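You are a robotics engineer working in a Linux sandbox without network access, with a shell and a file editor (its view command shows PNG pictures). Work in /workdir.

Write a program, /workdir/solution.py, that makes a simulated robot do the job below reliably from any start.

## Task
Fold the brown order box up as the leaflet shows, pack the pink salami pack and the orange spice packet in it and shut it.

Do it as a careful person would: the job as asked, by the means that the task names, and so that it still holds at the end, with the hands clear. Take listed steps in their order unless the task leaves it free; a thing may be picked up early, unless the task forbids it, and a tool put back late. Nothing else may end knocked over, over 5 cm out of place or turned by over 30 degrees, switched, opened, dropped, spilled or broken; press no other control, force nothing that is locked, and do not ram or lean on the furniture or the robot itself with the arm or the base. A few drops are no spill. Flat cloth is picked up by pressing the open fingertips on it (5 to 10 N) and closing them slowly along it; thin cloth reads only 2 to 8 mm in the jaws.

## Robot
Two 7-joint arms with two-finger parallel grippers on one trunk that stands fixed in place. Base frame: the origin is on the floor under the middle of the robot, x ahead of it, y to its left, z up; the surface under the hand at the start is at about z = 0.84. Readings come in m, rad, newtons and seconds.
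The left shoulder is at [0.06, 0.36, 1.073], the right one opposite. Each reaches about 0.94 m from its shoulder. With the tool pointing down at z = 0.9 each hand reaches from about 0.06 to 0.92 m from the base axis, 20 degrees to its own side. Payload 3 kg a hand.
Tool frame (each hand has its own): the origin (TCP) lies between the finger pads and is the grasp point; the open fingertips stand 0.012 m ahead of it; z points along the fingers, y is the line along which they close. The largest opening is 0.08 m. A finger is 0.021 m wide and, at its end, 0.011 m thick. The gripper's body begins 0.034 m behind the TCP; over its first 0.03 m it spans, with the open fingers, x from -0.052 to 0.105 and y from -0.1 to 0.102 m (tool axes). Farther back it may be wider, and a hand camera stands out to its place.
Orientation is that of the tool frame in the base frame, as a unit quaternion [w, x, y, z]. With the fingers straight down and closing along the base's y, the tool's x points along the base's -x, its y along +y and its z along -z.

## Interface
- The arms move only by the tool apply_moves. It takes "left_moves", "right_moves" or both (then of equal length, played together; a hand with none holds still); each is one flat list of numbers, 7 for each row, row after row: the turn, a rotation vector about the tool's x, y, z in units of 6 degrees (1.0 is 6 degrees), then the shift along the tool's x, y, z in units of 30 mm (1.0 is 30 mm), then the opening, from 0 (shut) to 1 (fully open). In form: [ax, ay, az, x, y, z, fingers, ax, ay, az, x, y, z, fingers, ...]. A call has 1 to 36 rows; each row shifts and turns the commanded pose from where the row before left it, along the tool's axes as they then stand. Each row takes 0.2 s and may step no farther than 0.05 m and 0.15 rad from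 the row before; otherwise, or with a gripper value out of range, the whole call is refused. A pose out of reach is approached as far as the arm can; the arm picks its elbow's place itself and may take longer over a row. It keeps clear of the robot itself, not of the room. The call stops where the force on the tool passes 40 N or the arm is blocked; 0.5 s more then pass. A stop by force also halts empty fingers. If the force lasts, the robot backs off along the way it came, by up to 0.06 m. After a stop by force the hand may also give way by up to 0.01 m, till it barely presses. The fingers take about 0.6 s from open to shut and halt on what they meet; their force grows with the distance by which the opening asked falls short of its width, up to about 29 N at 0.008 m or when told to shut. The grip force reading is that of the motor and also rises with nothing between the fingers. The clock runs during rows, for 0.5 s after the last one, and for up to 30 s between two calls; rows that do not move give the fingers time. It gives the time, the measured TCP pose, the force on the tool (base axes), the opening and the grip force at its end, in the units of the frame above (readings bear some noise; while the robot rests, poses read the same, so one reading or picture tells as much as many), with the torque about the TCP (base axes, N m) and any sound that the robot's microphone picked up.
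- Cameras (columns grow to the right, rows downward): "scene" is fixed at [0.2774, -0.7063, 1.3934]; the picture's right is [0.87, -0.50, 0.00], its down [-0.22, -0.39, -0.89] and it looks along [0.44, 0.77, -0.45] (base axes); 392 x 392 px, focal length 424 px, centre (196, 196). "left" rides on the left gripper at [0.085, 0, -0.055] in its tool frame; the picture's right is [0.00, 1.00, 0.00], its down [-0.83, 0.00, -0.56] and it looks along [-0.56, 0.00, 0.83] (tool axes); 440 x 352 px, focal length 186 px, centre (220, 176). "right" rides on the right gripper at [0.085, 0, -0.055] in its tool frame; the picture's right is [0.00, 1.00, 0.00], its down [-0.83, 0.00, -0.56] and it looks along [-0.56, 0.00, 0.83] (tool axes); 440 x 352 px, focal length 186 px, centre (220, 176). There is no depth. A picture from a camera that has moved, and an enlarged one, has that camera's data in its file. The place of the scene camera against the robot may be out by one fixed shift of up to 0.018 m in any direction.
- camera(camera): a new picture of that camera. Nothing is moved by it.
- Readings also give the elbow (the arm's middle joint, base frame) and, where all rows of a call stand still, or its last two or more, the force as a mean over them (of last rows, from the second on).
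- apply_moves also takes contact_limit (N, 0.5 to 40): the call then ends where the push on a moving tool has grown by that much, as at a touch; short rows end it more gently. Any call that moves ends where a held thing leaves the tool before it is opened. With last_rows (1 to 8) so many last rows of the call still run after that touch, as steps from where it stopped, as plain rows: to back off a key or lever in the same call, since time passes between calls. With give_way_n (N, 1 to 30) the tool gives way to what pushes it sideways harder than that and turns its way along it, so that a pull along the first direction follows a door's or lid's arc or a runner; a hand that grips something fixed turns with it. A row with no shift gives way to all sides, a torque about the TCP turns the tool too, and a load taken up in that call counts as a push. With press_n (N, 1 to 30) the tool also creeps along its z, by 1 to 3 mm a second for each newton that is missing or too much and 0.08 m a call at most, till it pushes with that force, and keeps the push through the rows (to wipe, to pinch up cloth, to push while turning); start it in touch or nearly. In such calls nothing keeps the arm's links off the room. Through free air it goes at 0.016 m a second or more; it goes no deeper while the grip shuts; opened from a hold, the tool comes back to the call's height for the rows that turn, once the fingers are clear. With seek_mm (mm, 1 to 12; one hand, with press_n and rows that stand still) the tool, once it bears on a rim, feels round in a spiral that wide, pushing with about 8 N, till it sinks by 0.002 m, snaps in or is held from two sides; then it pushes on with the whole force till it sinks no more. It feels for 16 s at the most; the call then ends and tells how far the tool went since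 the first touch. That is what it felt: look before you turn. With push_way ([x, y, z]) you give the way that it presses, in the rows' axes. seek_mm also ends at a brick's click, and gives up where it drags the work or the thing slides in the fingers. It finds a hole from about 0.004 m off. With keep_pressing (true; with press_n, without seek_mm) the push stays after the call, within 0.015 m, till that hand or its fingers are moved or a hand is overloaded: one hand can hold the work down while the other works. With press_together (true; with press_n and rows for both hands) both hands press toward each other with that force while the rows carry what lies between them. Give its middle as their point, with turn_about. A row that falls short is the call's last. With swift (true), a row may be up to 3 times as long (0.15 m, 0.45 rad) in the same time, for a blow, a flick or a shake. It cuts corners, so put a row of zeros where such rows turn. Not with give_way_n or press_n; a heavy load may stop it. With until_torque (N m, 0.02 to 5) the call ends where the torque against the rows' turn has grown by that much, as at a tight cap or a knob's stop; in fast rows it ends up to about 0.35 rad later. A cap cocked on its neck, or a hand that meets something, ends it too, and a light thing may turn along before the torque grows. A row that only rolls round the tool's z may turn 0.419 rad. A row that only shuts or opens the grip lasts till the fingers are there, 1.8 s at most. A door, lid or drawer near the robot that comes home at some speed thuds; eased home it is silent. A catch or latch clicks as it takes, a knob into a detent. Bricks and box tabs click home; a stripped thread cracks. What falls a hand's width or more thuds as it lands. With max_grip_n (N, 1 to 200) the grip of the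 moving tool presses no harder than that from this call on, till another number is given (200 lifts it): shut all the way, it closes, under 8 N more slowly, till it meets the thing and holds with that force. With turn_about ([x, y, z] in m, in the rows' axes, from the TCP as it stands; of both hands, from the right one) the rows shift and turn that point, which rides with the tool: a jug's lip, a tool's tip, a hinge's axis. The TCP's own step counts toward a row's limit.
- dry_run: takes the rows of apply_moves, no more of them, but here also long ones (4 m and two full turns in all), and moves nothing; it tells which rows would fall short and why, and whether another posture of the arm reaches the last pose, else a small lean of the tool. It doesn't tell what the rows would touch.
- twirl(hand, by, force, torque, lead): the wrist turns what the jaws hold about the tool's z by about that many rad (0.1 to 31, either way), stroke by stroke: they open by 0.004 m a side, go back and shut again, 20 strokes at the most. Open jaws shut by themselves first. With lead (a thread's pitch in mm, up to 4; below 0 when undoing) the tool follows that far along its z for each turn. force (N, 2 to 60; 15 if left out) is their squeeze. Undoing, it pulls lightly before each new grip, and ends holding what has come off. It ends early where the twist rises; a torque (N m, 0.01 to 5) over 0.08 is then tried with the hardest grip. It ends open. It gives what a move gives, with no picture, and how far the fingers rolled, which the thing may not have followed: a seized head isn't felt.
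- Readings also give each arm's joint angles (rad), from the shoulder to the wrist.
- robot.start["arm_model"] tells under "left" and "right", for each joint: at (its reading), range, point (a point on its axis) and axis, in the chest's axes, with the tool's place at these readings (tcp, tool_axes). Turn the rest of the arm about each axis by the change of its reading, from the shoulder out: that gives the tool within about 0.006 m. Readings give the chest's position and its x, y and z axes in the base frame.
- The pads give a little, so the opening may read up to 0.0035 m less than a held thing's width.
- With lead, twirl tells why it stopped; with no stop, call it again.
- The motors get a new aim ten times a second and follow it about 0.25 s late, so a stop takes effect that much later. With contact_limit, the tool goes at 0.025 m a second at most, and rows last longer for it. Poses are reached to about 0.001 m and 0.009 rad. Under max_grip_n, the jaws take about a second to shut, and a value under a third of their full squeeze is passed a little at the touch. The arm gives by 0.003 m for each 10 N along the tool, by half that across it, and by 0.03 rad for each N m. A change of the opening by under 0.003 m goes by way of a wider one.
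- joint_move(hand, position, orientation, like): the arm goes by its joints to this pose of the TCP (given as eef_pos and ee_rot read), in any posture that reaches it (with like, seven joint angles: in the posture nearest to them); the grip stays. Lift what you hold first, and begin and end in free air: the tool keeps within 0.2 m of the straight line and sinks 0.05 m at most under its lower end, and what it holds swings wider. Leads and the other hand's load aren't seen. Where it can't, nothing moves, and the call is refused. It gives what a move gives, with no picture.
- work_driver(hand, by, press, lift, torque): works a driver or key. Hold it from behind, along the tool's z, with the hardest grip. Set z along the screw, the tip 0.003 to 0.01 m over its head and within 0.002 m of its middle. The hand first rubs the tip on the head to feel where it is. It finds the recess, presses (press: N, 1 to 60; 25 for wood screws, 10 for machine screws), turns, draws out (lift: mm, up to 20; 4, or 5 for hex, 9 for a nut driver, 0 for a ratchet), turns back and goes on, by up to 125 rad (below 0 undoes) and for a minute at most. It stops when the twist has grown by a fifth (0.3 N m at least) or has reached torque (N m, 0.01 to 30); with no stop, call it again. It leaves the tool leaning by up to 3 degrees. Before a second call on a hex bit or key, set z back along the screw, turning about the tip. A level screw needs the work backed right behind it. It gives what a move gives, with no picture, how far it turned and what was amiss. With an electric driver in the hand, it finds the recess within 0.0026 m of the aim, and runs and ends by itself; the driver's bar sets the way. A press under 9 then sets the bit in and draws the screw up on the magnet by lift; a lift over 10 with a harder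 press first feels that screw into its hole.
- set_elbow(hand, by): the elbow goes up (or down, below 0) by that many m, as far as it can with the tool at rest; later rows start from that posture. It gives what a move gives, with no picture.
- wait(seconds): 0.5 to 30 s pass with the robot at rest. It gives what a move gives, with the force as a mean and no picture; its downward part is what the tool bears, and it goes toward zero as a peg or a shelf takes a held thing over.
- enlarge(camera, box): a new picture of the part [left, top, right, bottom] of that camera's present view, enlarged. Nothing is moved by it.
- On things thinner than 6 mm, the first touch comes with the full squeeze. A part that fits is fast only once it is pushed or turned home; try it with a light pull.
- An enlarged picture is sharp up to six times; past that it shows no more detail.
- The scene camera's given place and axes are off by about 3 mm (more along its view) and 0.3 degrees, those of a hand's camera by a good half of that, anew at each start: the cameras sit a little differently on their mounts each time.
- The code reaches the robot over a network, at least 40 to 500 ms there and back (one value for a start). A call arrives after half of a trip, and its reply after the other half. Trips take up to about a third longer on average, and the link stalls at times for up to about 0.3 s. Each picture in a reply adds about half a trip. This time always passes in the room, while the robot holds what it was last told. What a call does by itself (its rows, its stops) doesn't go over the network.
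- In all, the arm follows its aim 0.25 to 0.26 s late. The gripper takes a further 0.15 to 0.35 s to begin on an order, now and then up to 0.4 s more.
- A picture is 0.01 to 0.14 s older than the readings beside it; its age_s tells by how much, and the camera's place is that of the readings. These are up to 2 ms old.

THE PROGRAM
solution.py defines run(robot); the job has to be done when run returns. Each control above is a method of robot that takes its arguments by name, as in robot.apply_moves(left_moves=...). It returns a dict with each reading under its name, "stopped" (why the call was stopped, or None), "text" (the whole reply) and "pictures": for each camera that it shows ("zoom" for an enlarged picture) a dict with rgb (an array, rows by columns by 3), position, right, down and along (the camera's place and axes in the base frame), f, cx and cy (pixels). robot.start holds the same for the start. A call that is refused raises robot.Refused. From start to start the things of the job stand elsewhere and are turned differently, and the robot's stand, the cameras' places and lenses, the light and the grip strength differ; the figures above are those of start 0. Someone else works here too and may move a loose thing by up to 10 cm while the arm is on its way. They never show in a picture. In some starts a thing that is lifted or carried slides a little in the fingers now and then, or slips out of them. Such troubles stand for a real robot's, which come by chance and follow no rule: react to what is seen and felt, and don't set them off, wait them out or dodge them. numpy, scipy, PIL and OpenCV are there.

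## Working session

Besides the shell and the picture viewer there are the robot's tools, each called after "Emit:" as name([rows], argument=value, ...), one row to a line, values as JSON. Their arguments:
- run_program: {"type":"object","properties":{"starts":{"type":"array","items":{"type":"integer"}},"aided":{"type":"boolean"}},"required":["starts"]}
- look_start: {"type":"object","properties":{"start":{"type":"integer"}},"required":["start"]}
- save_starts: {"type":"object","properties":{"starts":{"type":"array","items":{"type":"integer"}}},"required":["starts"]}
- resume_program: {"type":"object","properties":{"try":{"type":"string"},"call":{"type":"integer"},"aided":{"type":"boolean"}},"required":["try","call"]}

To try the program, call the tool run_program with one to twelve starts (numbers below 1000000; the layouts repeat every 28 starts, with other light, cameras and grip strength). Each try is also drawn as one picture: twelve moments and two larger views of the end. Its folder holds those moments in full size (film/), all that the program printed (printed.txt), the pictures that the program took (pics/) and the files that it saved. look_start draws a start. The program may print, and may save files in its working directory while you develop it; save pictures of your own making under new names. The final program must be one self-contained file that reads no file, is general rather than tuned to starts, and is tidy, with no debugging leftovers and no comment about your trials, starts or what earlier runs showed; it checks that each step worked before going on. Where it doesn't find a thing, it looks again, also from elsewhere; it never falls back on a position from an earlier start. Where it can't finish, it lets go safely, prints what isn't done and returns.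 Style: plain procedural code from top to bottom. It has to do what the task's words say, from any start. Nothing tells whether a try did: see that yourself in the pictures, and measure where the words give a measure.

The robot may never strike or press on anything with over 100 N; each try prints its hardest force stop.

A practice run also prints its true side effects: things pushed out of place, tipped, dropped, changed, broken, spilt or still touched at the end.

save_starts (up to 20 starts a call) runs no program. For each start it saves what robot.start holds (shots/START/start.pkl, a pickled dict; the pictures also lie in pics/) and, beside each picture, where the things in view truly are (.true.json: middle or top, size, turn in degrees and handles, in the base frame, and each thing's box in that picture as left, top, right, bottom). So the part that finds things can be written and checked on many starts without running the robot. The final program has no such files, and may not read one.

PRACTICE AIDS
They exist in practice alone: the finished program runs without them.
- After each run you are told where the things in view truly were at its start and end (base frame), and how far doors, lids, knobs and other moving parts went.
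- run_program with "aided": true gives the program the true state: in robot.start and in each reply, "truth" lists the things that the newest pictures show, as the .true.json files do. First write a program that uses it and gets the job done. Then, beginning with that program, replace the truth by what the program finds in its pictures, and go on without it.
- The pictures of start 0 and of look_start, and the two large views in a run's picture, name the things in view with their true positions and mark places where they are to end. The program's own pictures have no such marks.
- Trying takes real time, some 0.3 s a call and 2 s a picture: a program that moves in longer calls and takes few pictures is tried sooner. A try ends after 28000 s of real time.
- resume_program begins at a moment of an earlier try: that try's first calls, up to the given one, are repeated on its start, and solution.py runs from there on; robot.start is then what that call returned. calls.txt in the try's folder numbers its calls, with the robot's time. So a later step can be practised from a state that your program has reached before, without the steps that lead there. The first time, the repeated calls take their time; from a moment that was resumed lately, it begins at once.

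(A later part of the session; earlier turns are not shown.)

```bash
cd /workdir; cat dev/p1_model.py dev/p3_motion.py
```

```text
"""Fold the order box, pack the salami and the spice packet in it, and shut it.

Lengths are in mm, angles in degrees, forces in N. The box frame has its origin on the counter
under the middle of the box's base; u runs to the right, v toward the lid and z up. A hand pose
is (place, axes, opening) in the robot's base frame.
"""
import re
from contextlib import suppress

import cv2
import numpy as np
from scipy.spatial.transform import Rotation

LEFT, RIGHT = -1, 1
BOTH = (LEFT, RIGHT)
NAME = {LEFT: 'left', RIGHT: 'right'}
SHOULDER = {LEFT: np.array([60., 360.]), RIGHT: np.array([60., -360.])}
SHOULDER_HEIGHT = 1073.
CAMERA_PLACE = np.array([85., 0., -55.])
UP = np.array([0., 0., 1.])
CARD = 3.0
NARROW = 4      # the opening of fingers that push as one
FLANK = 13      # how far their outer faces then are from the middle
PACKETS = {'salami pack': (110, 48), 'spice packet': (85, 46)}
PACKET_TOP = 21

# For pushing the flat blank, places in the plane are complex numbers.
BLANK_MIDDLE, BLANK_RADIUS = 50j, 120.      # of the blank's friction on the counter
PUSH_EDGES, PUSH_WAYS = np.array([(side * u + v * 1j, side * du + dv * 1j) for side in BOTH for u, v, du, dv in (
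    (40, 251, 0, -1), (72, 215, -1, 0), (128, 160, -1, 0), (108, 179, -0.33, -0.94), (127.5, -72, -1, 0),
    (65, -107.5, 0, 1), (216, -24, -1, 0), (216, 24, -1, 0), (198, 42, 0, -1), (198, -42, 0, 1),
    (160, 44, 0, -1), (160, -44, 0, 1))]).T
PUSH_LENGTHS = np.array([0, 6, 12, 20, 30, 45, 60, 80, 100, 125, 150])

state = {}      # the box's place and crease angles, and the errors of the cameras' mounts
scene = {}      # the counter, the tray and the leaflet
reading = {}    # the robot's newest readings
aim = {}        # the pose that each hand was last told to take
pressing = {}   # the force with which a hand keeps bearing down
sounds = []     # all that the microphone has heard
done = set()    # the parts of the job that have been checked


class Failed(Exception):
    """A step did not have the effect that it should."""


def require(condition, trouble):
    if not condition:
        raise Failed(trouble)


# ---------------------------------------------------------------- geometry

def cos(angle):
    return np.cos(np.radians(angle))


def sin(angle):
    return np.sin(np.radians(angle))


def unit(angle):
    return np.exp(1j * np.radians(angle))


def bearing(vector):
    return np.degrees(np.arctan2(vector[1], vector[0]))


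def turned(spin):
    """The rotation matrix of a rotation vector."""
    return cv2.Rodrigues(np.radians(np.array(spin, float)))[0]


def rot_x(angle):
    return turned([angle, 0, 0])


def rot_y(angle):
    return turned([0, angle, 0])


def rot_z(angle):
    return turned([0, 0, angle])


def spin_between(axes, other_axes):
    return Rotation.from_matrix(axes.T @ other_axes).as_rotvec(degrees=True)


def tool(azimuth, lean=0):
    """Tool axes with the fingers down and the camera toward `azimuth`, leaning toward the camera."""
    return rot_z(azimuth) @ np.diag([1., -1., -1.]) @ rot_y(-lean)


def box_origin():
    return np.array([state['x'], state['y'], scene['height']])


def to_box(point):
    return (point - box_origin()) @ rot_z(state['yaw'])


def put(point, axes, opening=NARROW, spot=(0, 0, 12)):
    """The pose that brings `spot` of the tool (the fingertips) to `point` of the box frame."""
    frame = rot_z(state['yaw'])
    return box_origin() + frame @ point - frame @ axes @ spot, frame @ axes, opening


def backed_off(pose, distance, rise=0):
    place, axes, opening = pose
    return place - distance * axes[:, 2] + rise * UP, axes, opening


def shifted(hand, shift):
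    """The hand's present aim, shifted along the box's axes."""
    place, axes, opening = aim[hand]
    return place + rot_z(state['yaw']) @ shift, axes, opening


# ---------------------------------------------------------------- the box

def mirrored(half):
    return half + [(-u, v) for u, v in half[::-1]]


def make_panels():
    """For each panel of the blank: its parent, a point and the axis of its crease, and its outline."""
    ear = [(85, 49.5), (124, 49.5), (127.5, 53), (127.5, 88.5), (102, 103.5), (85, 104.5)]
    wing = [(77, 109), (90, 112), (100, 117), (110, 125), (120, 136), (128, 147), (128, 172), (77, 190)]
    tuck = [(72, 197), (72, 229), (70.3, 237.4), (65.6, 244.6), (58.4, 249.3), (50, 251)]
    inner = [(156.1, 44), (216, 41.5), (216, 10), (219, 9), (219, -9), (216, -10), (216, -41.5), (156.1, -44)]
    panels = {
        'base': (None, (0, 0), (0, 0), mirrored([(88.3, -46.4), (88.3, 46.4)])),
        'front wall': ('base', (0, -46.4), (-1, 0), mirrored([(85, -46.4), (85, -107.5), (12, -107.5), (7, -100)])),
        'back wall': ('base', (0, 46.4), (1, 0), mirrored([(85, 46.4), (85, 107.3)])),
        'lid': ('back wall', (0, 107.3), (1, 0), mirrored([(77, 107.3), (77, 197)])),
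        'tuck': ('lid', (0, 197), (1, 0), mirrored(tuck))}
    for side in BOTH:
        for name, parent, crease, outline in (
                ('front ear', 'front wall', 84.9, [(u, -v) for u, v in ear]),
                ('back ear', 'back wall', 84.9, ear),
                ('wing', 'lid', 77, wing),
                ('outer wall', 'base', 88.3, [(88.3, 48), (149.3, 48), (149.3, -48), (88.3, -48)]),
                ('wall top', ('outer wall', side), 149.3, [(149.3, 48), (156.1, 44), (156.1, -44), (149.3, -48)]),
                ('inner wall', ('wall top', side), 156.1, inner)):
            panels[name, side] = (parent, (side * crease, 0), (0, -side), [(side * u, v) for u, v in outline])
    return panels


def make_rim():
    """Points along all panels' outlines: their panel's number, their place and the outline's direction."""
    numbers, places, directions = [], [], []
    for number, (_, _, _, outline) in enumerate(PANELS.values()):
        corners = np.c_[outline, np.zeros(len(outline))]
        for start, end in zip(corners, np.roll(corners, -1, 0)):
            length = np.linalg.norm(end - start)
            for along in np.arange(2.5, length - 2, 4):
                numbers.append(number)
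                places.append(start + (end - start) * along / length)
                directions.append((end - start) / length)
    return np.array(numbers), np.array(places), np.array(directions)


PANELS = make_panels()
CREASES = [name for name in PANELS if name != 'base']
RIM_PANEL, RIM_PLACE, RIM_DIRECTION = make_rim()


def panel_frames(guess):
    """For each panel the rotation and the shift that take points of the flat blank into the base frame."""
    frames = {'base': (rot_z(guess['yaw']), np.array([guess['x'], guess['y'], scene['height']]))}
    for name in CREASES:
        parent, crease, axis, _ = PANELS[name]
        axes, origin = frames[parent]
        fold = turned(guess[name] * np.array([*axis, 0]))
        pivot = np.array([*crease, CARD / 2])
        frames[name] = (axes @ fold, origin + axes @ (pivot - fold @ pivot))
    return frames


def card_point(name, u, v):
    """Where a point of a panel now is, in the box frame."""
    axes, origin = panel_frames(state)[name]
    return to_box(origin + axes @ [u, v, CARD / 2])


def lid_elevation():
    """The angle at which the lid rises from straight back: 90 when upright, 180 when shut."""
    return state['back wall'] + state['lid']


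def lid_hinge(back_wall):
    return np.array([0, 46.4 + 61 * cos(back_wall), 1.5 + 61 * sin(back_wall)])


# ---------------------------------------------------------------- moving the hands

def note(reply):
    """Keep a reply's readings and sounds."""
    for hand in BOTH:
        name = NAME[hand]
        if name + '_eef_pos' in reply:
            w, x, y, z = reply[name + '_ee_rot']
            reading[hand] = {'place': np.array(reply[name + '_eef_pos']) * 1000,
                             'axes': Rotation.from_quat([x, y, z, w]).as_matrix(),
                             'opening': reply[name + '_gripper_width'] * 1000,
                             'joints': reply.get(name + '_joint angles'),
                             'force': np.array(reply.get(name + '_mean force', reply[name + '_ft_force']))}
    sounds.extend(line for line in reply['text'].split('\n') if line.startswith('heard'))
    return reply


def resync(hand):
    """Take the hand's aim from its readings; under load the arm stands short of its aim."""
    now = reading[hand]
    give = now['force'] * [0.15, 0.15, 0.4] if np.linalg.norm(now['force']) > 3 else 0
    aim[hand] = (now['place'] - give, now['axes'], aim[hand][2])


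def move(robot, hand, *poses, step=30, swing=7, slack=12, again=True, **options):
    """Take a hand through poses, in straight rows of at most `step` mm and `swing` degrees.

    With a contact limit among the options, it tells whether the hand touched something.
    After a mere jolt to either hand, or when card has slid out from between open fingers, it goes on once, more slowly.
    """
    pressing.pop(hand, None)
    rows, goals = [], []
    for number, (place, axes, opening) in enumerate(poses):
        start, start_axes, _ = aim[hand]
        spin = spin_between(start_axes, axes)
        count = int(np.ceil(max(1, np.linalg.norm(place - start) / step, np.linalg.norm(spin) / swing)))
        for k in range(count):
            shift = (place - start) / count @ start_axes @ turned(spin * k / count)
            rows.append([*spin / count / 6, *shift / 30, opening / 80])
            goals.append(number)
        aim[hand] = (place, axes, opening)
    for first in range(0, len(rows), 36):
        numbers = [float(number) for row in rows[first:first + 36] for number in row]
        reply = note(robot.apply_moves(**{NAME[hand] + '_moves': numbers}, **options))
        if reply['stopped']:
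            break
    miss = np.linalg.norm(reading[hand]['place'] - aim[hand][0])
    short = 'out of reach' in reply['text']
    if reply['stopped'] or short:
        resync(hand)
    elif 'press_n' in options:
        axes = aim[hand][1]
        resync(hand)
        aim[hand] = (aim[hand][0], axes, aim[hand][2])
    elif miss > 2 and np.linalg.norm(reading[hand]['force']) < 2.5:
        resync(hand)
    if reply['stopped'] and 'contact_limit' in options:
        return True
    harmless = 'limit at 4[01] N|held thing left' if aim[hand][2] > NARROW else 'limit at 4[01] N'
    halt = re.search(rf'row (\d+) .({NAME[hand]}.*({harmless})|{NAME[-hand]}.*limit at 4\d N)', reply['stopped'] or '')
    if halt and again:
        resync(-hand)
        if -hand in pressing:
            bear_down(robot, -hand, pressing[-hand])
        rest = poses[goals[first + int(halt[1]) - 1]:]
        return move(robot, hand, *rest, step=step / 2, swing=swing, slack=slack, again=False, **options)
    require(not reply['stopped'], f"the {NAME[hand]} hand was stopped: {reply['stopped']}")
    require(not short or miss < slack, f'the {NAME[hand]} hand cannot reach its place')
    return False


def sink_to(robot, hand, pose):
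    """Come down to a pose just over the counter, in steps that take out what the arm misses it by."""
    for _ in range(4):
        resync(hand)
        above = reading[hand]['place'][2] - pose[0][2]
        if above < 0.45:
            break
        move(robot, hand, backed_off(pose, 0, 0.3 * above - 0.2))


def swing_to(robot, hand, pose, posture):
    """Go to a pose by the joints, in the arm's posture that is nearest to the given one."""
    x, y, z, w = Rotation.from_matrix(pose[1]).as_quat().tolist()
    note(robot.joint_move(hand=NAME[hand], position=(pose[0] / 1000).tolist(), orientation=[w, x, y, z], like=posture))
    resync(hand)


def grip(robot, hand, opening, **options):
    move(robot, hand, (*aim[hand][:2], opening), **options)


def push(robot, hand, force, way, *poses, **options):
    """Run through poses, or stand, while pushing steadily along `way` of the box frame."""
    way = (rot_z(state['yaw']) @ way @ aim[hand][1]).tolist()
    move(robot, hand, *(poses or [aim[hand]] * 8), press_n=force, push_way=way, **options)


def push_till_felt(robot, hand, force, way, **options):
    for _ in range(4):
        push(robot, hand, force, way, **options)
        if -reading[hand]['force'] @ rot_z(state['yaw']) @ way > 0.6 * force:
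            return
    raise Failed(f'the {NAME[hand]} hand did not meet the card')


def bear_down(robot, hand, force):
    """Press down, and keep pressing while the other hand works."""
    push_till_felt(robot, hand, force, -UP, keep_pressing=True)
    pressing[hand] = force


def ease_off(robot, hand):
    resync(hand)
    move(robot, hand, (reading[hand]['place'], *aim[hand][1:]))


def pinch(robot, hand, what):
    grip(robot, hand, 0, max_grip_n=200)
    require(0.8 < reading[hand]['opening'] < 6, f'the {NAME[hand]} hand did not get hold of the {what}')


def carry(robot, hand, goal):
    """Slide the box, which the hand holds, to a goal (x, y, yaw) on the counter."""
    place, axes, opening = aim[hand]
    point, axes = to_box(place), rot_z(-state['yaw']) @ axes
    state.update(zip(('x', 'y', 'yaw'), goal))
    move(robot, hand, put(point, axes, opening, (0, 0, 0)), step=10, swing=3.5)


# ---------------------------------------------------------------- looking

def view_pose(target, azimuth, distance, height):
    """The pose whose camera has `target` in the clear part of its picture, from that side and height."""
    eye = target + [distance * cos(azimuth), distance * sin(azimuth), height]
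    axes = tool(azimuth, bearing([height, distance]) - 20)
    return eye - axes @ CAMERA_PLACE, axes, 80


def go_near(robot, hand, pose):
    """Take a free hand to a high pose, or as near to it as the arm reaches with ease, in a plain posture."""
    place, axes, opening = pose
    across, aside, along = (place - [*SHOULDER[hand], SHOULDER_HEIGHT]) @ axes - [0, 0, 210]
    too_far = max(0, np.hypot(np.hypot(across, aside) - 88, along) - 660)
    inward = axes @ [across, aside, along] / np.linalg.norm([across, aside, along]) * [1, 1, 0]
    resync(hand)
    move(robot, hand, (place - too_far * inward, axes, opening), step=45, swing=8, slack=60)
    joints = reading[hand]['joints']
    if abs(joints[0]) > 0.6 or abs(joints[2]) > 1.5 or joints[5] < 0.3:
        slew = hand * np.radians(bearing((place - 210 * axes[:, 2])[:2] - SHOULDER[hand]))
        roll = (slew - hand * np.radians(bearing(axes[:, 1]) - 90) + np.pi) % (2 * np.pi) - np.pi
        with suppress(robot.Refused):
            swing_to(robot, hand, aim[hand], [float(slew / 2), 0.1, float(slew / 2), joints[3], 0, 1.3, float(roll)])


def take_view(robot, hand, pose=None):
    if pose is not None:
        go_near(robot, hand, pose)
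    return make_view(note(robot.camera(camera=NAME[hand]))['pictures'][NAME[hand]], hand)


def watch_pose(hand, height=320):
    """Where a hand waits, high on its own side of the box, with the whole box in sight."""
    return view_pose(put([0, 20, 60], np.eye(3), spot=(0, 0, 0))[0], state['yaw'] + 90 - 90 * hand, 280, height)


def park(robot, hand):
    """Take a hand out of the other one's way, to before its own shoulder."""
    go_near(robot, hand, (np.array([*SHOULDER[hand] * [1, 1.45] + [370, 0], scene['height'] + 300]), tool(180), 80))


def look(robot, hands, expected=None, height=320):
    """Withdraw the given hands and measure the box with their cameras."""
    fit_box([take_view(robot, hand, watch_pose(hand, height)) for hand in hands], expected or {})


def blank_middle():
    return put([0, BLANK_MIDDLE.imag, 0], np.eye(3), spot=(0, 0, 0))[0]


def look_at_blank(robot):
    views = [take_view(robot, LEFT, view_pose(blank_middle(), 180 + scene['bearing'], 150, 380))]
    search_place(views, range(-60, 61, 6))
    fit_box(views, {})


def find_blank(robot):
    """Find the flat blank: from where the hands stand, else from above several places."""
    tries = [(LEFT, None), (RIGHT, None)]
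    tries += [(LEFT, view_pose(np.array([x, y, scene['height']]), 180, 150, 400))
              for x, y in ((650, 250), (650, 0), (600, 500), (350, 650))]
    for hand, pose in tries:
        try:
            views = [take_view(robot, hand, pose)]
            search_place(views, range(-180, 180, 8))
            fit_edges(views, {'x': 30, 'y': 30, 'yaw': 10})
            if covered(views) > 0.85:
                return
        except Failed:
            continue
    raise Failed('the flat box was not found')


def search_packet(robot, name):
    """Look down on where a packet was last seen, then about the right of the box; gives the packets seen with it."""
    places = [scene[name]] if name in scene else []
    places += [box_origin()[:2] + rot_z(scene['bearing'])[:2, :2] @ shift
               for shift in ((0, -380), (0, -520), (0, -220), (0, -80))]
    for place in places:
        found = find_packets(take_view(robot, RIGHT, view_pose(np.array([*place, scene['height']]), 200, 60, 320)))
        if name in found:
            return found
    raise Failed(f'the {name} was not found')


def feel_counter_top(robot):
    axes = rot_z(-state['yaw']) @ tool(180)
    move(robot, LEFT, put([-30, 0, 60], axes), put([-30, 0, 15], axes), step=45)
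    push_till_felt(robot, LEFT, 6, -UP)
    scene['height'] = reading[LEFT]['place'][2] - 12 - CARD
    move(robot, LEFT, shifted(LEFT, [0, 0, 100]))


def feel_counter_edge(robot, hand, target):
    """Where the counter's edge crosses the line from the robot to a place on the counter."""
    way = np.array([*target, 0]) / np.linalg.norm(target)
    axes = tool(bearing(-way))
    start = way * max(440, np.linalg.norm(target) - 260) + (scene['height'] + 12) * UP
    move(robot, hand, (start + 110 * UP, axes, NARROW), (start + 15 * UP, axes, NARROW), step=45)
    require(not move(robot, hand, (start - 10 * UP, axes, NARROW), contact_limit=8), 'the counter is too near')
    require(move(robot, hand, (start - 10 * UP + 220 * way, axes, NARROW), contact_limit=8), 'the counter is too far')
    push_till_felt(robot, hand, 5, way @ rot_z(state['yaw']))
    touch = reading[hand]['place'] + 8 * way
    move(robot, hand, (touch - 30 * way, axes, NARROW), (touch - 30 * way + 200 * UP, axes, NARROW), step=45)
    return touch[:2]


def find_leaflet(robot, tray):
    """The near left corner of the leaflet, which stands behind the tray and is known by its brown drawings."""
    frame = rot_z(scene['bearing'])
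    view = take_view(robot, RIGHT, view_pose(np.array([*tray, scene['height']]) + frame @ [90, 30, 0], 180, 170, 330))
    box_mask = cv2.dilate(silhouette(view, state), np.ones((11, 11), np.uint8))
    drawings = [unproject(view, pixels, 55) @ frame for pixels in blobs(view['card'] & ~box_mask, 150)]
    low = [p for p in drawings if 200 < p[:, 0].min() - scene['edge'] < 320 and p[:, 1].max() < scene['tray'][1] + 380]
    if not low:
        return np.array([scene['edge'] + 240, scene['tray'][1] + 300])
    leftmost = max(low, key=lambda p: p[:, 1].max())
    return np.array([leftmost[:, 0].min() - 5, leftmost[:, 1].max() + 50])


def survey(robot):
    """Find the blank, the packets on their tray, the counter's top and edge, and the leaflet."""
    find_blank(robot)
    found = find_packets(take_view(robot, RIGHT))
    for name in PACKETS:
        if name not in found:
            found.update(search_packet(robot, name))
        scene[name] = found[name][0]
    tray = np.mean([scene[name] for name in PACKETS], axis=0)
    park(robot, RIGHT)
    look_at_blank(robot)
    feel_counter_top(robot)
    left = feel_counter_edge(robot, LEFT, 0.8 * box_origin()[:2] + 0.2 * tray)
    park(robot, LEFT)
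    right = feel_counter_edge(robot, RIGHT, tray)
    scene['bearing'] = bearing(left - right) - 90
    frame = rot_z(scene['bearing'])[:2, :2]
    scene['edge'], scene['tray'] = left @ frame[:, 0], tray @ frame
    scene['leaflet'] = find_leaflet(robot, tray)
    park(robot, RIGHT)


def calibrate(robot):
    """Measure how the cameras sit on the hands, from views of the flat blank from several sides."""
    views = []
    for hand, distance, azimuths in ((RIGHT, 230, (215, 255, 295)), (LEFT, 150, (225, 160, 95))):
        park(robot, -hand)
        for azimuth in azimuths:
            views.append(take_view(robot, hand, view_pose(blank_middle(), azimuth + scene['bearing'], distance, 330)))
    go_near(robot, LEFT, watch_pose(LEFT))
    mounts = {('mount', hand, k): 2.5 if k < 3 else 0.3 for hand in BOTH for k in range(6)}
    fit_edges(views, {'x': 20, 'y': 20, 'yaw': 10, 'blur': 1, **mounts})
    require(covered(views) > 0.8, 'the flat box does not look as it should')
```

```bash
cd /workdir; cat dev/p4_steps.py
```

```text
# ---------------------------------------------------------------- laying the blank ready

def counter_goal(inward, along, yaw):
    """The (x, y, yaw) of a place given from the counter's edge."""
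    x, y, _ = rot_z(scene['bearing']) @ [scene['edge'] + inward, along, 0]
    return x, y, yaw + scene['bearing']


def work_line(tray_room):
    """How far along the counter the box is worked on: clear of tray and leaflet, within both arms' reach."""
    shoulder = SHOULDER[RIGHT] @ rot_z(scene['bearing'])[:2, :2]
    within_reach = shoulder[1] + np.sqrt(max(0, 745 ** 2 - (scene['edge'] + 70 - shoulder[0]) ** 2))
    return max(scene['tray'][1] + tray_room, scene['leaflet'][1] + 10, within_reach)


def work_place(tray_room):
    return counter_goal(np.clip(578 - scene['edge'], 58, 80), work_line(tray_room), -90)


def crowding(points, ahead=0, beside=0):
    """How far points on the counter come into the room of the tray or, with some margins, of the leaflet."""
    points = points * unit(-scene['bearing'])
    tray = 125 - np.abs(points - complex(*scene['tray']))
    leaflet = np.minimum(points.real + ahead - scene['leaflet'][0], scene['leaflet'][1] + beside - points.imag) + 10
    return np.maximum(0, np.maximum(tray, leaflet))


def danger(place, yaw):
    """How far the flat blank crowds other things, or is too near to falling off the counter."""
    outline = place[..., None] + RIM_PLACE[::12] @ [1, 1j, 0] * unit(yaw)[..., None]
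    inward = ((place + BLANK_MIDDLE * unit(yaw)) * unit(-scene['bearing'])).real - scene['edge']
    return crowding(outline).max(-1) + np.maximum(0, 60 - inward)


def slid(place, yaw, edge, way, length):
    """The blank's place and yaw after a finger has pushed at a point of its edge."""
    moment = (np.conj(edge - BLANK_MIDDLE) * way).imag
    travel = length / (1 + (moment / BLANK_RADIUS) ** 2)
    turn = np.degrees(travel * moment / BLANK_RADIUS ** 2)
    return place + BLANK_MIDDLE * (unit(yaw) - unit(yaw + turn)) + way * travel * unit(yaw + turn / 2), yaw + turn


def misplacement(place, yaw, goal):
    shift = place + BLANK_MIDDLE * unit(yaw) - complex(*goal[:2]) - BLANK_MIDDLE * unit(goal[2])
    return np.hypot(np.abs(shift), 2.5 * (yaw - goal[2]))


def choose_push(place, yaw, goal, useless):
    """The first push (edge point, way, length) of the best row of pushes toward the goal, or None."""
    best, least = None, misplacement(place, yaw, goal) - 4
    places, yaws, firsts = np.array([place]), np.array([yaw]), None
    for depth in range(6):
        after, turned_to = slid(places[:, None, None], yaws[:, None, None], PUSH_EDGES[:, None], PUSH_WAYS[:, None], PUSH_LENGTHS)
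        finger = after + (PUSH_EDGES - 22 * PUSH_WAYS)[:, None] * unit(turned_to)
        dangers = danger(after, turned_to)
        allowed = ((np.abs(finger - complex(*SHOULDER[LEFT])) < 790) & (crowding(finger, 20, 100) == 0)
                   & (np.abs(turned_to - turned_to[..., :1]) < 35) & (dangers < dangers[..., :1] + 1))
        allowed[:, np.isin(PUSH_EDGES, useless)] = False
        pushes = np.argwhere(np.logical_and.accumulate(allowed, axis=2) & (PUSH_LENGTHS > 0))
        if not len(pushes):
            break
        places, yaws = after[tuple(pushes.T)], turned_to[tuple(pushes.T)]
        firsts = firsts[pushes[:, 0]] if depth else pushes[:, 1:]
        costs = misplacement(places, yaws, goal) + 2 * dangers[tuple(pushes.T)] + 9 * depth
        order = np.argsort(costs)
        if costs[order[0]] < least:
            (point, length), least = firsts[order[0]], costs[order[0]]
            best = PUSH_EDGES[point], PUSH_WAYS[point], PUSH_LENGTHS[length]
        cells = np.round(np.c_[places.real / 25, places.imag / 25, yaws / 8])[order]
        kept = order[np.sort(np.unique(cells, axis=0, return_index=True)[1])[:120]]
        places, yaws, firsts = places[kept], yaws[kept], firsts[kept]
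    return best


def push_blank(robot, edge, way, length):
    place, yaw = complex(state['x'], state['y']), state['yaw']

    def finger(travel, gap, height=CARD / 2):
        now, turned_to = slid(place, yaw, edge, way, travel)
        normal = way * unit(turned_to)
        slant = turned_to + np.angle(way, deg=True) - scene['bearing']
        point = now + edge * unit(turned_to) - normal * (gap + 9 * abs(cos(slant)) + FLANK * abs(sin(slant)))
        droop = np.interp(scene['edge'] - (point * unit(-scene['bearing'])).real, (25, 90), (0, 12))
        return np.array([point.real, point.imag, scene['height'] + height - droop + 12]), tool(180 + scene['bearing']), NARROW

    move(robot, LEFT, finger(0, 11, 40), finger(0, 11, 7), step=45)
    sink_to(robot, LEFT, finger(0, 11))
    move(robot, LEFT, *[finger(travel, 0) for travel in np.linspace(0, length, length // 12 + 2)],
         finger(length, 0), finger(length, 6, 3), finger(length, 8, 40))
    place, yaw = slid(place, yaw, edge, way, length)
    state.update(x=place.real, y=place.imag, yaw=yaw)


def ready_place():
    """Where the flat blank is to lie: turned so far that the left hand reaches beyond its tuck."""
    for yaw in range(-52, -27, 4):
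        goal = counter_goal(62, work_line(320), yaw)
        wrist = complex(*goal[:2]) + (-45 + 313j) * unit(goal[2])
        if abs(wrist - complex(*SHOULDER[LEFT])) < 760:
            break
    return goal


def lay_blank_ready(robot):
    """Push the blank by its edges to where both hands reach what they need of it."""
    goal, before, chosen, useless = ready_place(), None, None, []
    for _ in range(20):
        look_at_blank(robot)
        state['yaw'] = (state['yaw'] - goal[2] + 180) % 360 - 180 + goal[2]
        place = complex(state['x'], state['y'])
        useless = useless + [chosen[0]] if chosen and misplacement(place, state['yaw'], before) < 3 else []
        before = state['x'], state['y'], state['yaw']
        off = misplacement(place, state['yaw'], goal)
        chosen = off > 20 and choose_push(place, state['yaw'], goal, useless)
        if not chosen:
            break
        with suppress(Failed):
            push_blank(robot, *chosen)
    require(off < 45, 'the flat box could not be laid ready')


# ---------------------------------------------------------------- back and front wall

def hold_base(robot, u):
    axes = tool(-90, 25)
    move(robot, RIGHT, put([u, 0, 30], axes, NARROW, (9, 0, 12)), put([u, 0, 16], axes, NARROW, (9, 0, 12)), step=20)
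    bear_down(robot, RIGHT, 24)


def lift_edge(robot, hand, force, way, arc, axis, stages):
    """Lift a flat flap by pushing against its edge while rising along `arc`, a function of the angle."""
    push_till_felt(robot, hand, force, way)
    for first, last in zip(stages, stages[1:]):
        angles = np.linspace(first, last, int((last - first) / 2.3) + 2)[1:]
        push(robot, hand, force, turned((first + 5) * np.array(axis)) @ way,
             *[shifted(hand, arc(angle) - arc(first)) for angle in angles])


def lift_lid_end(robot):
    """Bend the back wall up a little, so that a finger gets under the far end of the lid."""
    edge, way = np.array([-100, 181.8, 0]), np.array([0.33, -0.944, 0])

    def arc(angle):
        return np.array([0, 135.4 * cos(angle), 135.4 * sin(angle)])

    def finger(point):
        return put(point, tool(199), NARROW, (0, -FLANK, 12))

    move(robot, LEFT, finger(edge - 10 * way + 60 * UP), finger(edge - 10 * way + 7 * UP), step=40)
    sink_to(robot, LEFT, finger(edge - 10 * way + UP))
    lift_edge(robot, LEFT, 8, way, arc, (1, 0, 0), (0, 14, 42))
    low = edge + arc(12) - arc(0)
    move(robot, LEFT, *[shifted(LEFT, arc(angle) - arc(42) - (42 - angle) / 7 * way) for angle in np.linspace(38.5, 14, 8)],
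         finger(low - 7 * way), finger(low - 13 * way), finger(low - 30 * way + 50 * UP))


def tuck_pinch_pose(back_wall, lid, tuck, opening=0, rise=0, lean=0):
    """The fingers on the end of the tuck, in line with it, for these angles of the three creases."""
    point = (lid_hinge(back_wall) + rot_x(back_wall + lid) @ [-45, 89.7, 0]
             + rot_x(back_wall + lid + tuck) @ [0, 45, 0] + rise * UP)
    return put(point, rot_x(back_wall + lid + tuck - 90) @ tool(180, lean), opening, (0, 0, 0))


def fold_back_wall(robot):
    """Raise the back wall with the lid on it, and fold it far over so that it stays up."""
    def scoop(angle, radius, opening=80):
        point = [-45, 46.4 + radius * cos(angle), radius * sin(angle)]
        return put(point, rot_x(-20) @ tool(180), opening, (0, opening / 2, 0))

    go_near(robot, RIGHT, put([120, -40, 230], tool(-90, 10)))
    swing_to(robot, RIGHT, put([60, -20, 150], tool(-90, 25)), [-0.1, 0.8, 0.85, 1.6, -1, 0.7, 0.3])
    if card_point('tuck', 0, 251)[2] < 25:
        hold_base(robot, -30)
        look(robot, [LEFT])
        lift_lid_end(robot)
        ease_off(robot, RIGHT)
        move(robot, RIGHT, shifted(RIGHT, [0, 0, 25]), step=8)
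    hold_base(robot, 60)
    look(robot, [LEFT], {'back wall': max(12, state['back wall'])})
    require(card_point('tuck', 0, 251)[2] > 22, 'the lid did not come up off the counter')

    now = bearing(card_point('tuck', 0, 251)[1:] - [46.4, 0])
    move(robot, LEFT, scoop(now + 15, 244), scoop(now, 222), step=40)
    move(robot, LEFT, scoop(now - 7.5, 212), step=15)
    move(robot, LEFT, *[scoop(angle, 202, np.interp(angle, (50, 75), (80, 24))) for angle in np.arange(now - 7.5, 85, 3.3)])
    move(robot, LEFT, scoop(88, 195, 24), step=12)
    move(robot, LEFT, tuck_pinch_pose(90, 12, 4, 24), step=12)
    state.update({'back wall': 90, 'lid': 3, 'tuck': 1})
    pinch(robot, LEFT, 'tuck')
    move(robot, RIGHT, shifted(RIGHT, [0, -10, 20]), shifted(RIGHT, [70, -55, 55]), shifted(RIGHT, [150, -170, 130]), step=40)

    for first, last, lid, tuck in ((90, 110, 12, 10), (110, 130, 10, 6), (130, 148, 5, 0), (148, 120, 3, 0), (120, 81, 3, 0)):
        angles = np.linspace(first, last, abs(last - first) // 5 + 2)[1:]
        move(robot, LEFT, *[tuck_pinch_pose(angle, lid, tuck, rise=1) for angle in angles], step=48, swing=8)
    done.add('back wall folded')
    drag_to_edge(robot)


def drag_to_edge(robot):
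    """Drag the blank by its tuck till the front wall sticks out over the counter's edge, and let go."""
    carry(robot, LEFT, counter_goal(60, work_line(340) + 25, (state['yaw'] - scene['bearing'] - 90) / 2))
    carry(robot, LEFT, counter_goal(53, work_line(340) + 5, -90))
    grip(robot, LEFT, 56)
    move(robot, LEFT, backed_off(aim[LEFT], 50))
    look(robot, BOTH, {'back wall': 66})


def overhang():
    """How far the front wall's crease, at the right hand's place, lies in from the counter's edge."""
    return (put([62, -46.4, 0], np.eye(3), spot=(0, 0, 0))[0] @ rot_z(scene['bearing']))[0] - scene['edge']


def raise_back_wall(robot):
    if 'back wall folded' not in done:
        fold_back_wall(robot)
    for _ in range(2):
        if -20 < overhang() < 22 and abs(state['yaw'] + 90 - scene['bearing']) < 12:
            break
        pose = tuck_pinch_pose(state['back wall'], state['lid'], state['tuck'], 50)
        move(robot, LEFT, backed_off(pose, 50, 30), backed_off(pose, 40), pose)
        pinch(robot, LEFT, 'tuck')
        move(robot, LEFT, tuck_pinch_pose(81, 3, 0, rise=1), step=12)
        drag_to_edge(robot)
    require(state['back wall'] > 50, 'the back wall does not stay up')
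    require(-20 < overhang() < 22, "the front wall does not stick out over the counter's edge")


def front_pinch_pose(side, u, lean, angle, opening=0, rise=0):
    """The fingers on the front wall's upper edge, near one of its ends."""
    point = [side * u, -46.4 - 50 * cos(angle), 1.5 + 50 * sin(angle) + rise]
    return put(point, rot_x(90 - angle) @ tool(90 - 90 * side, lean), opening, (0, 0, 0))


def turn_up_front_wall(robot):
    """Pinch the front wall where it sticks out, turn it up, and slide the blank back onto the counter."""
    def wall(angle, opening=0, rise=0):
        return front_pinch_pose(RIGHT, 62, 12, angle, opening, rise)

    grip(robot, RIGHT, 40)
    swing_to(robot, RIGHT, backed_off(wall(0, 40), 45, 120), [0.91, 0.74, 0.26, 2.08, -2.06, 1.57, 1.19])
    move(robot, RIGHT, backed_off(wall(0, 40), 45), step=40)
    move(robot, RIGHT, wall(0, 40), step=15)
    pinch(robot, RIGHT, 'front wall')
    state['front wall'] = 44
    move(robot, RIGHT, *[wall(angle) for angle in np.linspace(0, 98, 19)[1:]], wall(92), wall(86, rise=0.5))
    carry(robot, RIGHT, work_place(340))
    move(robot, RIGHT, *[wall(angle) for angle in (78, 70, 62, 54)])
    grip(robot, RIGHT, 40)
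    move(robot, RIGHT, backed_off(aim[RIGHT], 40), backed_off(aim[RIGHT], 40, 60))
    look(robot, BOTH, {'front wall': 44})


def fold_front_wall(robot):
    """Raise the front wall, and push it far over so that it stays upright."""
    def finger(angle, radius=50, gap=0):
        point = [-20, -46.4 - gap, 1.5] + rot_x(-angle) @ [0, -radius, -1.5]
        return put(point, tool(-90), NARROW, (-9, 0, 12))

    if state['front wall'] < 25:
        turn_up_front_wall(robot)
        require(state['front wall'] > 25, 'the front wall did not come up')
    holder = tool(0, 25)
    move(robot, RIGHT, put([145, 0, 90], holder, 72), put([145, 0, 30], holder, 72), step=40)
    move(robot, RIGHT, put([145, 0, 12], holder, 72, (9, 0, 12)), step=20)
    bear_down(robot, RIGHT, 30)

    now = np.interp(state['front wall'], (40, 90), (20, 90))
    move(robot, LEFT, finger(80, 110, 50), finger(now, 50, 14), step=40)
    move(robot, LEFT, *[finger(angle) for angle in np.linspace(now, 130, 22)], step=8)
    move(robot, LEFT, *[finger(angle) for angle in np.linspace(130, 146, 6)])
    push(robot, LEFT, 28, np.array([0, 0.4, -0.92]), *[aim[LEFT]] * 12)
    move(robot, LEFT, *[finger(angle) for angle in np.linspace(150, 80, 19)])
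    move(robot, LEFT, finger(75, 50, 10), shifted(LEFT, [-80, -20, 70]))
    ease_off(robot, RIGHT)
    move(robot, RIGHT, shifted(RIGHT, [20, 0, 80]))
    look(robot, BOTH, {'front wall': 84, ('front ear', LEFT): -9, ('front ear', RIGHT): -9})
    require(state['front wall'] > 77, 'the front wall does not stay upright')


# ---------------------------------------------------------------- the side walls

def hold_front_wall(robot, hand):
    """Pinch the front wall, and hold the box down by it."""
    u, lean = (62, 34) if hand == LEFT else (56, 28)
    pose = front_pinch_pose(hand, u, lean, state['front wall'], 32)
    move(robot, hand, backed_off(pose, 60, 60), backed_off(pose, 45), step=40)
    move(robot, hand, pose, step=15)
    pinch(robot, hand, 'front wall')
    move(robot, hand, front_pinch_pose(hand, u, lean, 88, rise=0.5))
    state['front wall'] = 88
    bear_down(robot, hand, 12)


def release(robot, hand, opening):
    ease_off(robot, hand)
    grip(robot, hand, opening)
    move(robot, hand, backed_off(aim[hand], 60))


def fold_back_ear(robot, side):
    """Push the ear in by its outer corner, then stroke it against the back wall."""
    wall = state['back wall']
    pushed_wall, leans = (max(76, wall), (28, 28, 25, 18, 15)) if side == RIGHT else (88, (20, 20, 14, 8, 8))

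    def corner(ear, wall, yaw, lean, gap):
        point = [0, 46.4, 1.5] + rot_x(wall) @ [side * (84.9 + 42.6 * cos(ear)), 42, 42.6 * sin(ear)]
        return put(point, tool(-90 + side * yaw, lean), 80, (3, side * (54 + gap), 4))

    def stroke(u, gap):
        point = [side * u, 44.9 + 38 * cos(wall) / sin(wall) - gap, 38]
        return put(point, tool(-90, leans[4]), 64, (-9, side * 46, 12))

    start = corner(0, wall, 45, leans[0], 10)
    move(robot, side, backed_off(start, 70, 30), backed_off(start, 40), step=40)
    move(robot, side, start, step=15)
    move(robot, side, corner(0, wall, 45, leans[0], -2), corner(12, pushed_wall, 42, leans[1], -2),
         corner(30, pushed_wall, 25, leans[2], -2), corner(55, (pushed_wall + wall) / 2, 5, leans[3], 0), step=6, swing=4.5)
    move(robot, side, stroke(100, 20), stroke(86, 26), stroke(68, 28), stroke(55, 19), stroke(49, 9), step=8)
    move(robot, side, stroke(55, 20), stroke(68, 29), stroke(86, 31), step=6)
    move(robot, side, stroke(106, 29), backed_off(stroke(106, 29), 60), step=20)


def fold_front_ear(robot, side):
    """Push the ear in from the front and stroke it against the front wall, keeping well away from its crease."""
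    def finger(u, v, z=36):
        return put([side * u, v, z], tool(-90), 48, (9, side * 38, 12))

    move(robot, side, finger(108, -92, 100), finger(108, -92))
    stroke = [finger(108, -45), finger(103, -29), finger(88, -25), finger(72, -25), finger(59, -30), finger(52, -37)]
    require(not move(robot, side, *stroke, step=8, contact_limit=15), 'the front ear jammed')
    move(robot, side, finger(64, -32), finger(92, -32), step=7)
    move(robot, side, finger(110, -32), finger(130, -31, 70))


def lift_side(robot, side):
    """Bend the end of the side strip up, so that a finger gets under it."""
    def arc(angle):
        return np.array([side * 64 * cos(angle), 0, 64 * sin(angle) + min(9, 0.45 * angle)])

    def finger(z):
        return put([side * 224, -24, z], tool(-90), NARROW, (0, side * FLANK, 12))

    move(robot, side, finger(60), step=40)
    move(robot, side, finger(7))
    sink_to(robot, side, finger(1.2))
    lift_edge(robot, side, 6, np.array([-side, 0, 0]), arc, (0, -side, 0), (0, 12, 28, 45))
    move(robot, side, *[shifted(side, arc(angle) - arc(45)) for angle in (38, 30, 22)])
    move(robot, side, shifted(side, [side * 15, 0, 0]))


def raise_side(robot, side):
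    """Scoop the side strip up against the ears, and bend its end over them."""
    def finger(u, z, opening=80, lean=20):
        return put([side * u, -22, z], rot_y(side * lean) @ tool(-90), opening, (0, -side * opening / 2, 12))

    move(robot, side, finger(232, 60), finger(230, 7), finger(214, 7), step=20)
    angles = np.arange(10, 91, 4)
    move(robot, side, *[finger(84.3 + radius * cos(angle), radius * sin(angle) - 11, np.interp(angle, (40, 90), (80, 40)))
                        for angle, radius in zip(angles, np.interp(angles, (8, 30), (128, 123)))])
    move(robot, side, *[finger(88 + 46 * cos(angle), 63 + 46 * sin(angle), 36, angle / 6) for angle in range(100, 171, 10)])
    move(robot, side, finger(52, 92, 36, 28), finger(100, 102, 40), finger(160, 100, 40), step=12)


def wall_pose(side, z, opening, lean=0):
    """The fingers astride a side wall."""
    return put([side * 85, -12, z], tool(-90, lean), opening)


def roll_side(robot, side, lean):
    """Roll the inner wall down over the ears with one finger."""
    def finger(u, z, opening=64):
        return put([side * u, -12, z], tool(-90, lean), opening, (0, side * opening / 2, 12))

    move(robot, side, finger(190, 135), finger(190, 94), step=40)
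    move(robot, side, finger(150, 94), finger(110, 97), finger(75, 92), finger(63, 78), finger(61, 54), step=8)
    move(robot, side, finger(61, 53, 48), finger(61, 53, 32), finger(61, 50, 32), step=4)
    move(robot, side, finger(62, 40, 30), finger(64, 28, 28), finger(68, 26, 24), step=6)


def squeeze_side(robot, side, lean):
    """Squeeze the double wall together. Where its tab sticks on the base, easing the grip lets it go on."""
    move(robot, side, wall_pose(side, 23 + 0.3 * lean, 0, lean), step=2, max_grip_n=200)
    for _ in range(8):
        grip(robot, side, 0, max_grip_n=200)
        if reading[side]['opening'] < 10.3:
            break
        move(robot, side, *[aim[side]] * 4, max_grip_n=3)
    require(7 < reading[side]['opening'] < 12, 'the inner wall did not roll in')
    state.update({('outer wall', side): 90, ('wall top', side): 70, ('inner wall', side): 110})


def click_home(robot, side, heard_before):
    """Slide the lightly closed fingers down the double wall till its tab clicks into the base."""
    move(robot, side, *[aim[side]] * 4, max_grip_n=5)
    for force in (12, 20, 30, 30):
        if not any('click' in sound for sound in sounds[heard_before:]):
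            push(robot, side, force, -UP)
    require(any('click' in sound for sound in sounds[heard_before:]), "the side wall's tab did not click home")
    locked = [(name, side) for name in ('front ear', 'back ear', 'outer wall', 'wall top', 'inner wall')]
    state.update(dict.fromkeys(locked, 90))
    done.update(locked)
    ease_off(robot, side)
    grip(robot, side, 24, max_grip_n=200)


def seat_side_wall(robot, side):
    """Press a side wall fully home with the palm."""
    move(robot, side, wall_pose(side, 30, 24), step=15)
    move(robot, side, wall_pose(side, 21, 24), step=5)
    push_till_felt(robot, side, 25, -UP)


def raise_outer_wall(robot, side):
    """Fold in a side's ears and raise its strip, while the other hand holds the front wall."""
    hold_front_wall(robot, -side)
    look(robot, [side])
    if state['outer wall', side] > 20:
        return
    ears = {('back ear', side): 80, ('front ear', side): 85}
    fold_back_ear(robot, side)
    fold_front_ear(robot, side)
    look(robot, [side], {'back wall': state['back wall'] - 10 * (side == RIGHT), **ears})
    require(all(state[ear] > 30 for ear in ears), 'the ears do not stay folded in')
    state.update(ears)
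    done.update(ears)
    lift_side(robot, side)
    raise_side(robot, side)
    held = {key: state[key] for key in ('x', 'y', 'yaw')}
    look(robot, [side], {('outer wall', side): 46, ('wall top', side): 33})
    state.update(held)
    require(state['outer wall', side] > 20, 'the side wall did not come up')


def behind_tuck_pose(angle, radius=203, gap=0):
    """The left hand's far finger behind the end of the upright lid."""
    point = [-45, 46.4 + radius * cos(angle) + gap, 1.5 + radius * sin(angle)]
    return put(point, tool(180, 20), 48, (0, 24, 0))


def hold_back_wall_upright(robot):
    """Change the left hand's hold from the front wall to the tuck; the right one steadies the box meanwhile.

    The back ear passes under the side wall's top only while that is still open.
    """
    def strip(z):
        return put([130, -8, z], tool(-90, 10), 80, (0, 0, 0))

    if state['inner wall', RIGHT] < 70:
        move(robot, RIGHT, strip(175), strip(135), step=40)
        move(robot, RIGHT, strip(92), step=15)
        pinch(robot, RIGHT, 'side strip')
    else:
        move(robot, RIGHT, wall_pose(RIGHT, 130, 50, 10), wall_pose(RIGHT, 27, 50, 10), step=20)
        grip(robot, RIGHT, 0)
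    release(robot, LEFT, 48)
    go_near(robot, LEFT, watch_pose(LEFT))
    now = bearing(card_point('tuck', 0, 251)[1:] - [46.4, 1.5])
    move(robot, LEFT, behind_tuck_pose(now + 18, 260), behind_tuck_pose(now, 240), behind_tuck_pose(now, 204, 22), step=40)
    move(robot, LEFT, *[behind_tuck_pose(angle) for angle in np.linspace(now, 92, 18)])
    move(robot, LEFT, tuck_pinch_pose(88, 8, 4, 24, lean=20), step=8)
    pinch(robot, LEFT, 'tuck')
    bear_down(robot, LEFT, 5)
    release(robot, RIGHT, 80)
    look(robot, [RIGHT], {'back wall': 88, 'lid': 8, 'tuck': 4})
    require(state['back wall'] > 81, 'the back wall did not come upright')


def build_right_side(robot):
    if ('inner wall', RIGHT) in done:
        return
    raise_outer_wall(robot, RIGHT)
    if np.hypot(*box_origin()[:2] - work_place(240)[:2]) > 15:
        ease_off(robot, LEFT)
        carry(robot, LEFT, work_place(240))
        bear_down(robot, LEFT, 12)
        look(robot, [RIGHT])
    hold_back_wall_upright(robot)
    heard_before = len(sounds)
    roll_side(robot, RIGHT, 10)
    squeeze_side(robot, RIGHT, 10)
    click_home(robot, RIGHT, heard_before)
    ease_off(robot, LEFT)
    grip(robot, LEFT, 48)
    move(robot, LEFT, shifted(LEFT, [0, 22, 0]), step=8)
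    seat_side_wall(robot, RIGHT)
    grip(robot, RIGHT, 0)
    bear_down(robot, RIGHT, 16)
    state.update({'back wall': 83, 'lid': 3, 'tuck': 1})


def take_side_wall(robot, side):
    """Hold the box by a side wall, leaning clear of the wing and the other arm, unless the hand does so already."""
    if reading[side]['force'][2] < 8:
        lean = np.interp(state['y'], (70, 170), (30, 38)) if side == RIGHT else 16
        pose = put([side * 85, -24, 63], tool(-90, lean), 30, (0, 0, -16))
        move(robot, side, backed_off(pose, 60, 60), backed_off(pose, 50), step=40)
        move(robot, side, pose, step=12)
        grip(robot, side, 0, max_grip_n=200)
        require(7 < reading[side]['opening'] < 13, f'the {NAME[side]} hand did not get hold of the side wall')
        bear_down(robot, side, 14)


def open_lid_wide(robot):
    """Bend the lid back out of the way, with the left hand astride the tuck."""
    def finger(angle, beyond=0):
        radius, lean = np.interp(angle, (0, 70), (108, 125)) + beyond, np.interp(angle, (0, 70), (12, 0))
        point = [-45, 52 + radius * cos(angle), 64 + radius * sin(angle)]
        return put(point, rot_x(lean) @ tool(180, 20), 56, (0, -28, 12))

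    if reading[RIGHT]['force'][2] < 8:
        take_side_wall(robot, RIGHT)
        move(robot, LEFT, finger(lid_elevation() + 12, 65), step=40)
    start = lid_elevation() + 12
    move(robot, LEFT, finger(start), step=10)
    for first, last in ((start, 40), (40, -8), (-8, 60)):
        move(robot, LEFT, *[finger(angle) for angle in np.linspace(first, last, 17)[1:]])
    move(robot, LEFT, shifted(LEFT, [-150, -60, 40]))
    release(robot, RIGHT, 30)
    look(robot, BOTH, {'lid': -45})
    require(state['lid'] < -25, 'the lid does not stay open')


def build_left_side(robot):
    if ('inner wall', LEFT) in done:
        return
    raise_outer_wall(robot, LEFT)
    heard_before = len(sounds)
    roll_side(robot, LEFT, 0)
    squeeze_side(robot, LEFT, 0)
    click_home(robot, LEFT, heard_before)
    seat_side_wall(robot, LEFT)
    release(robot, LEFT, 24)
    release(robot, RIGHT, 32)
    look(robot, BOTH)
```

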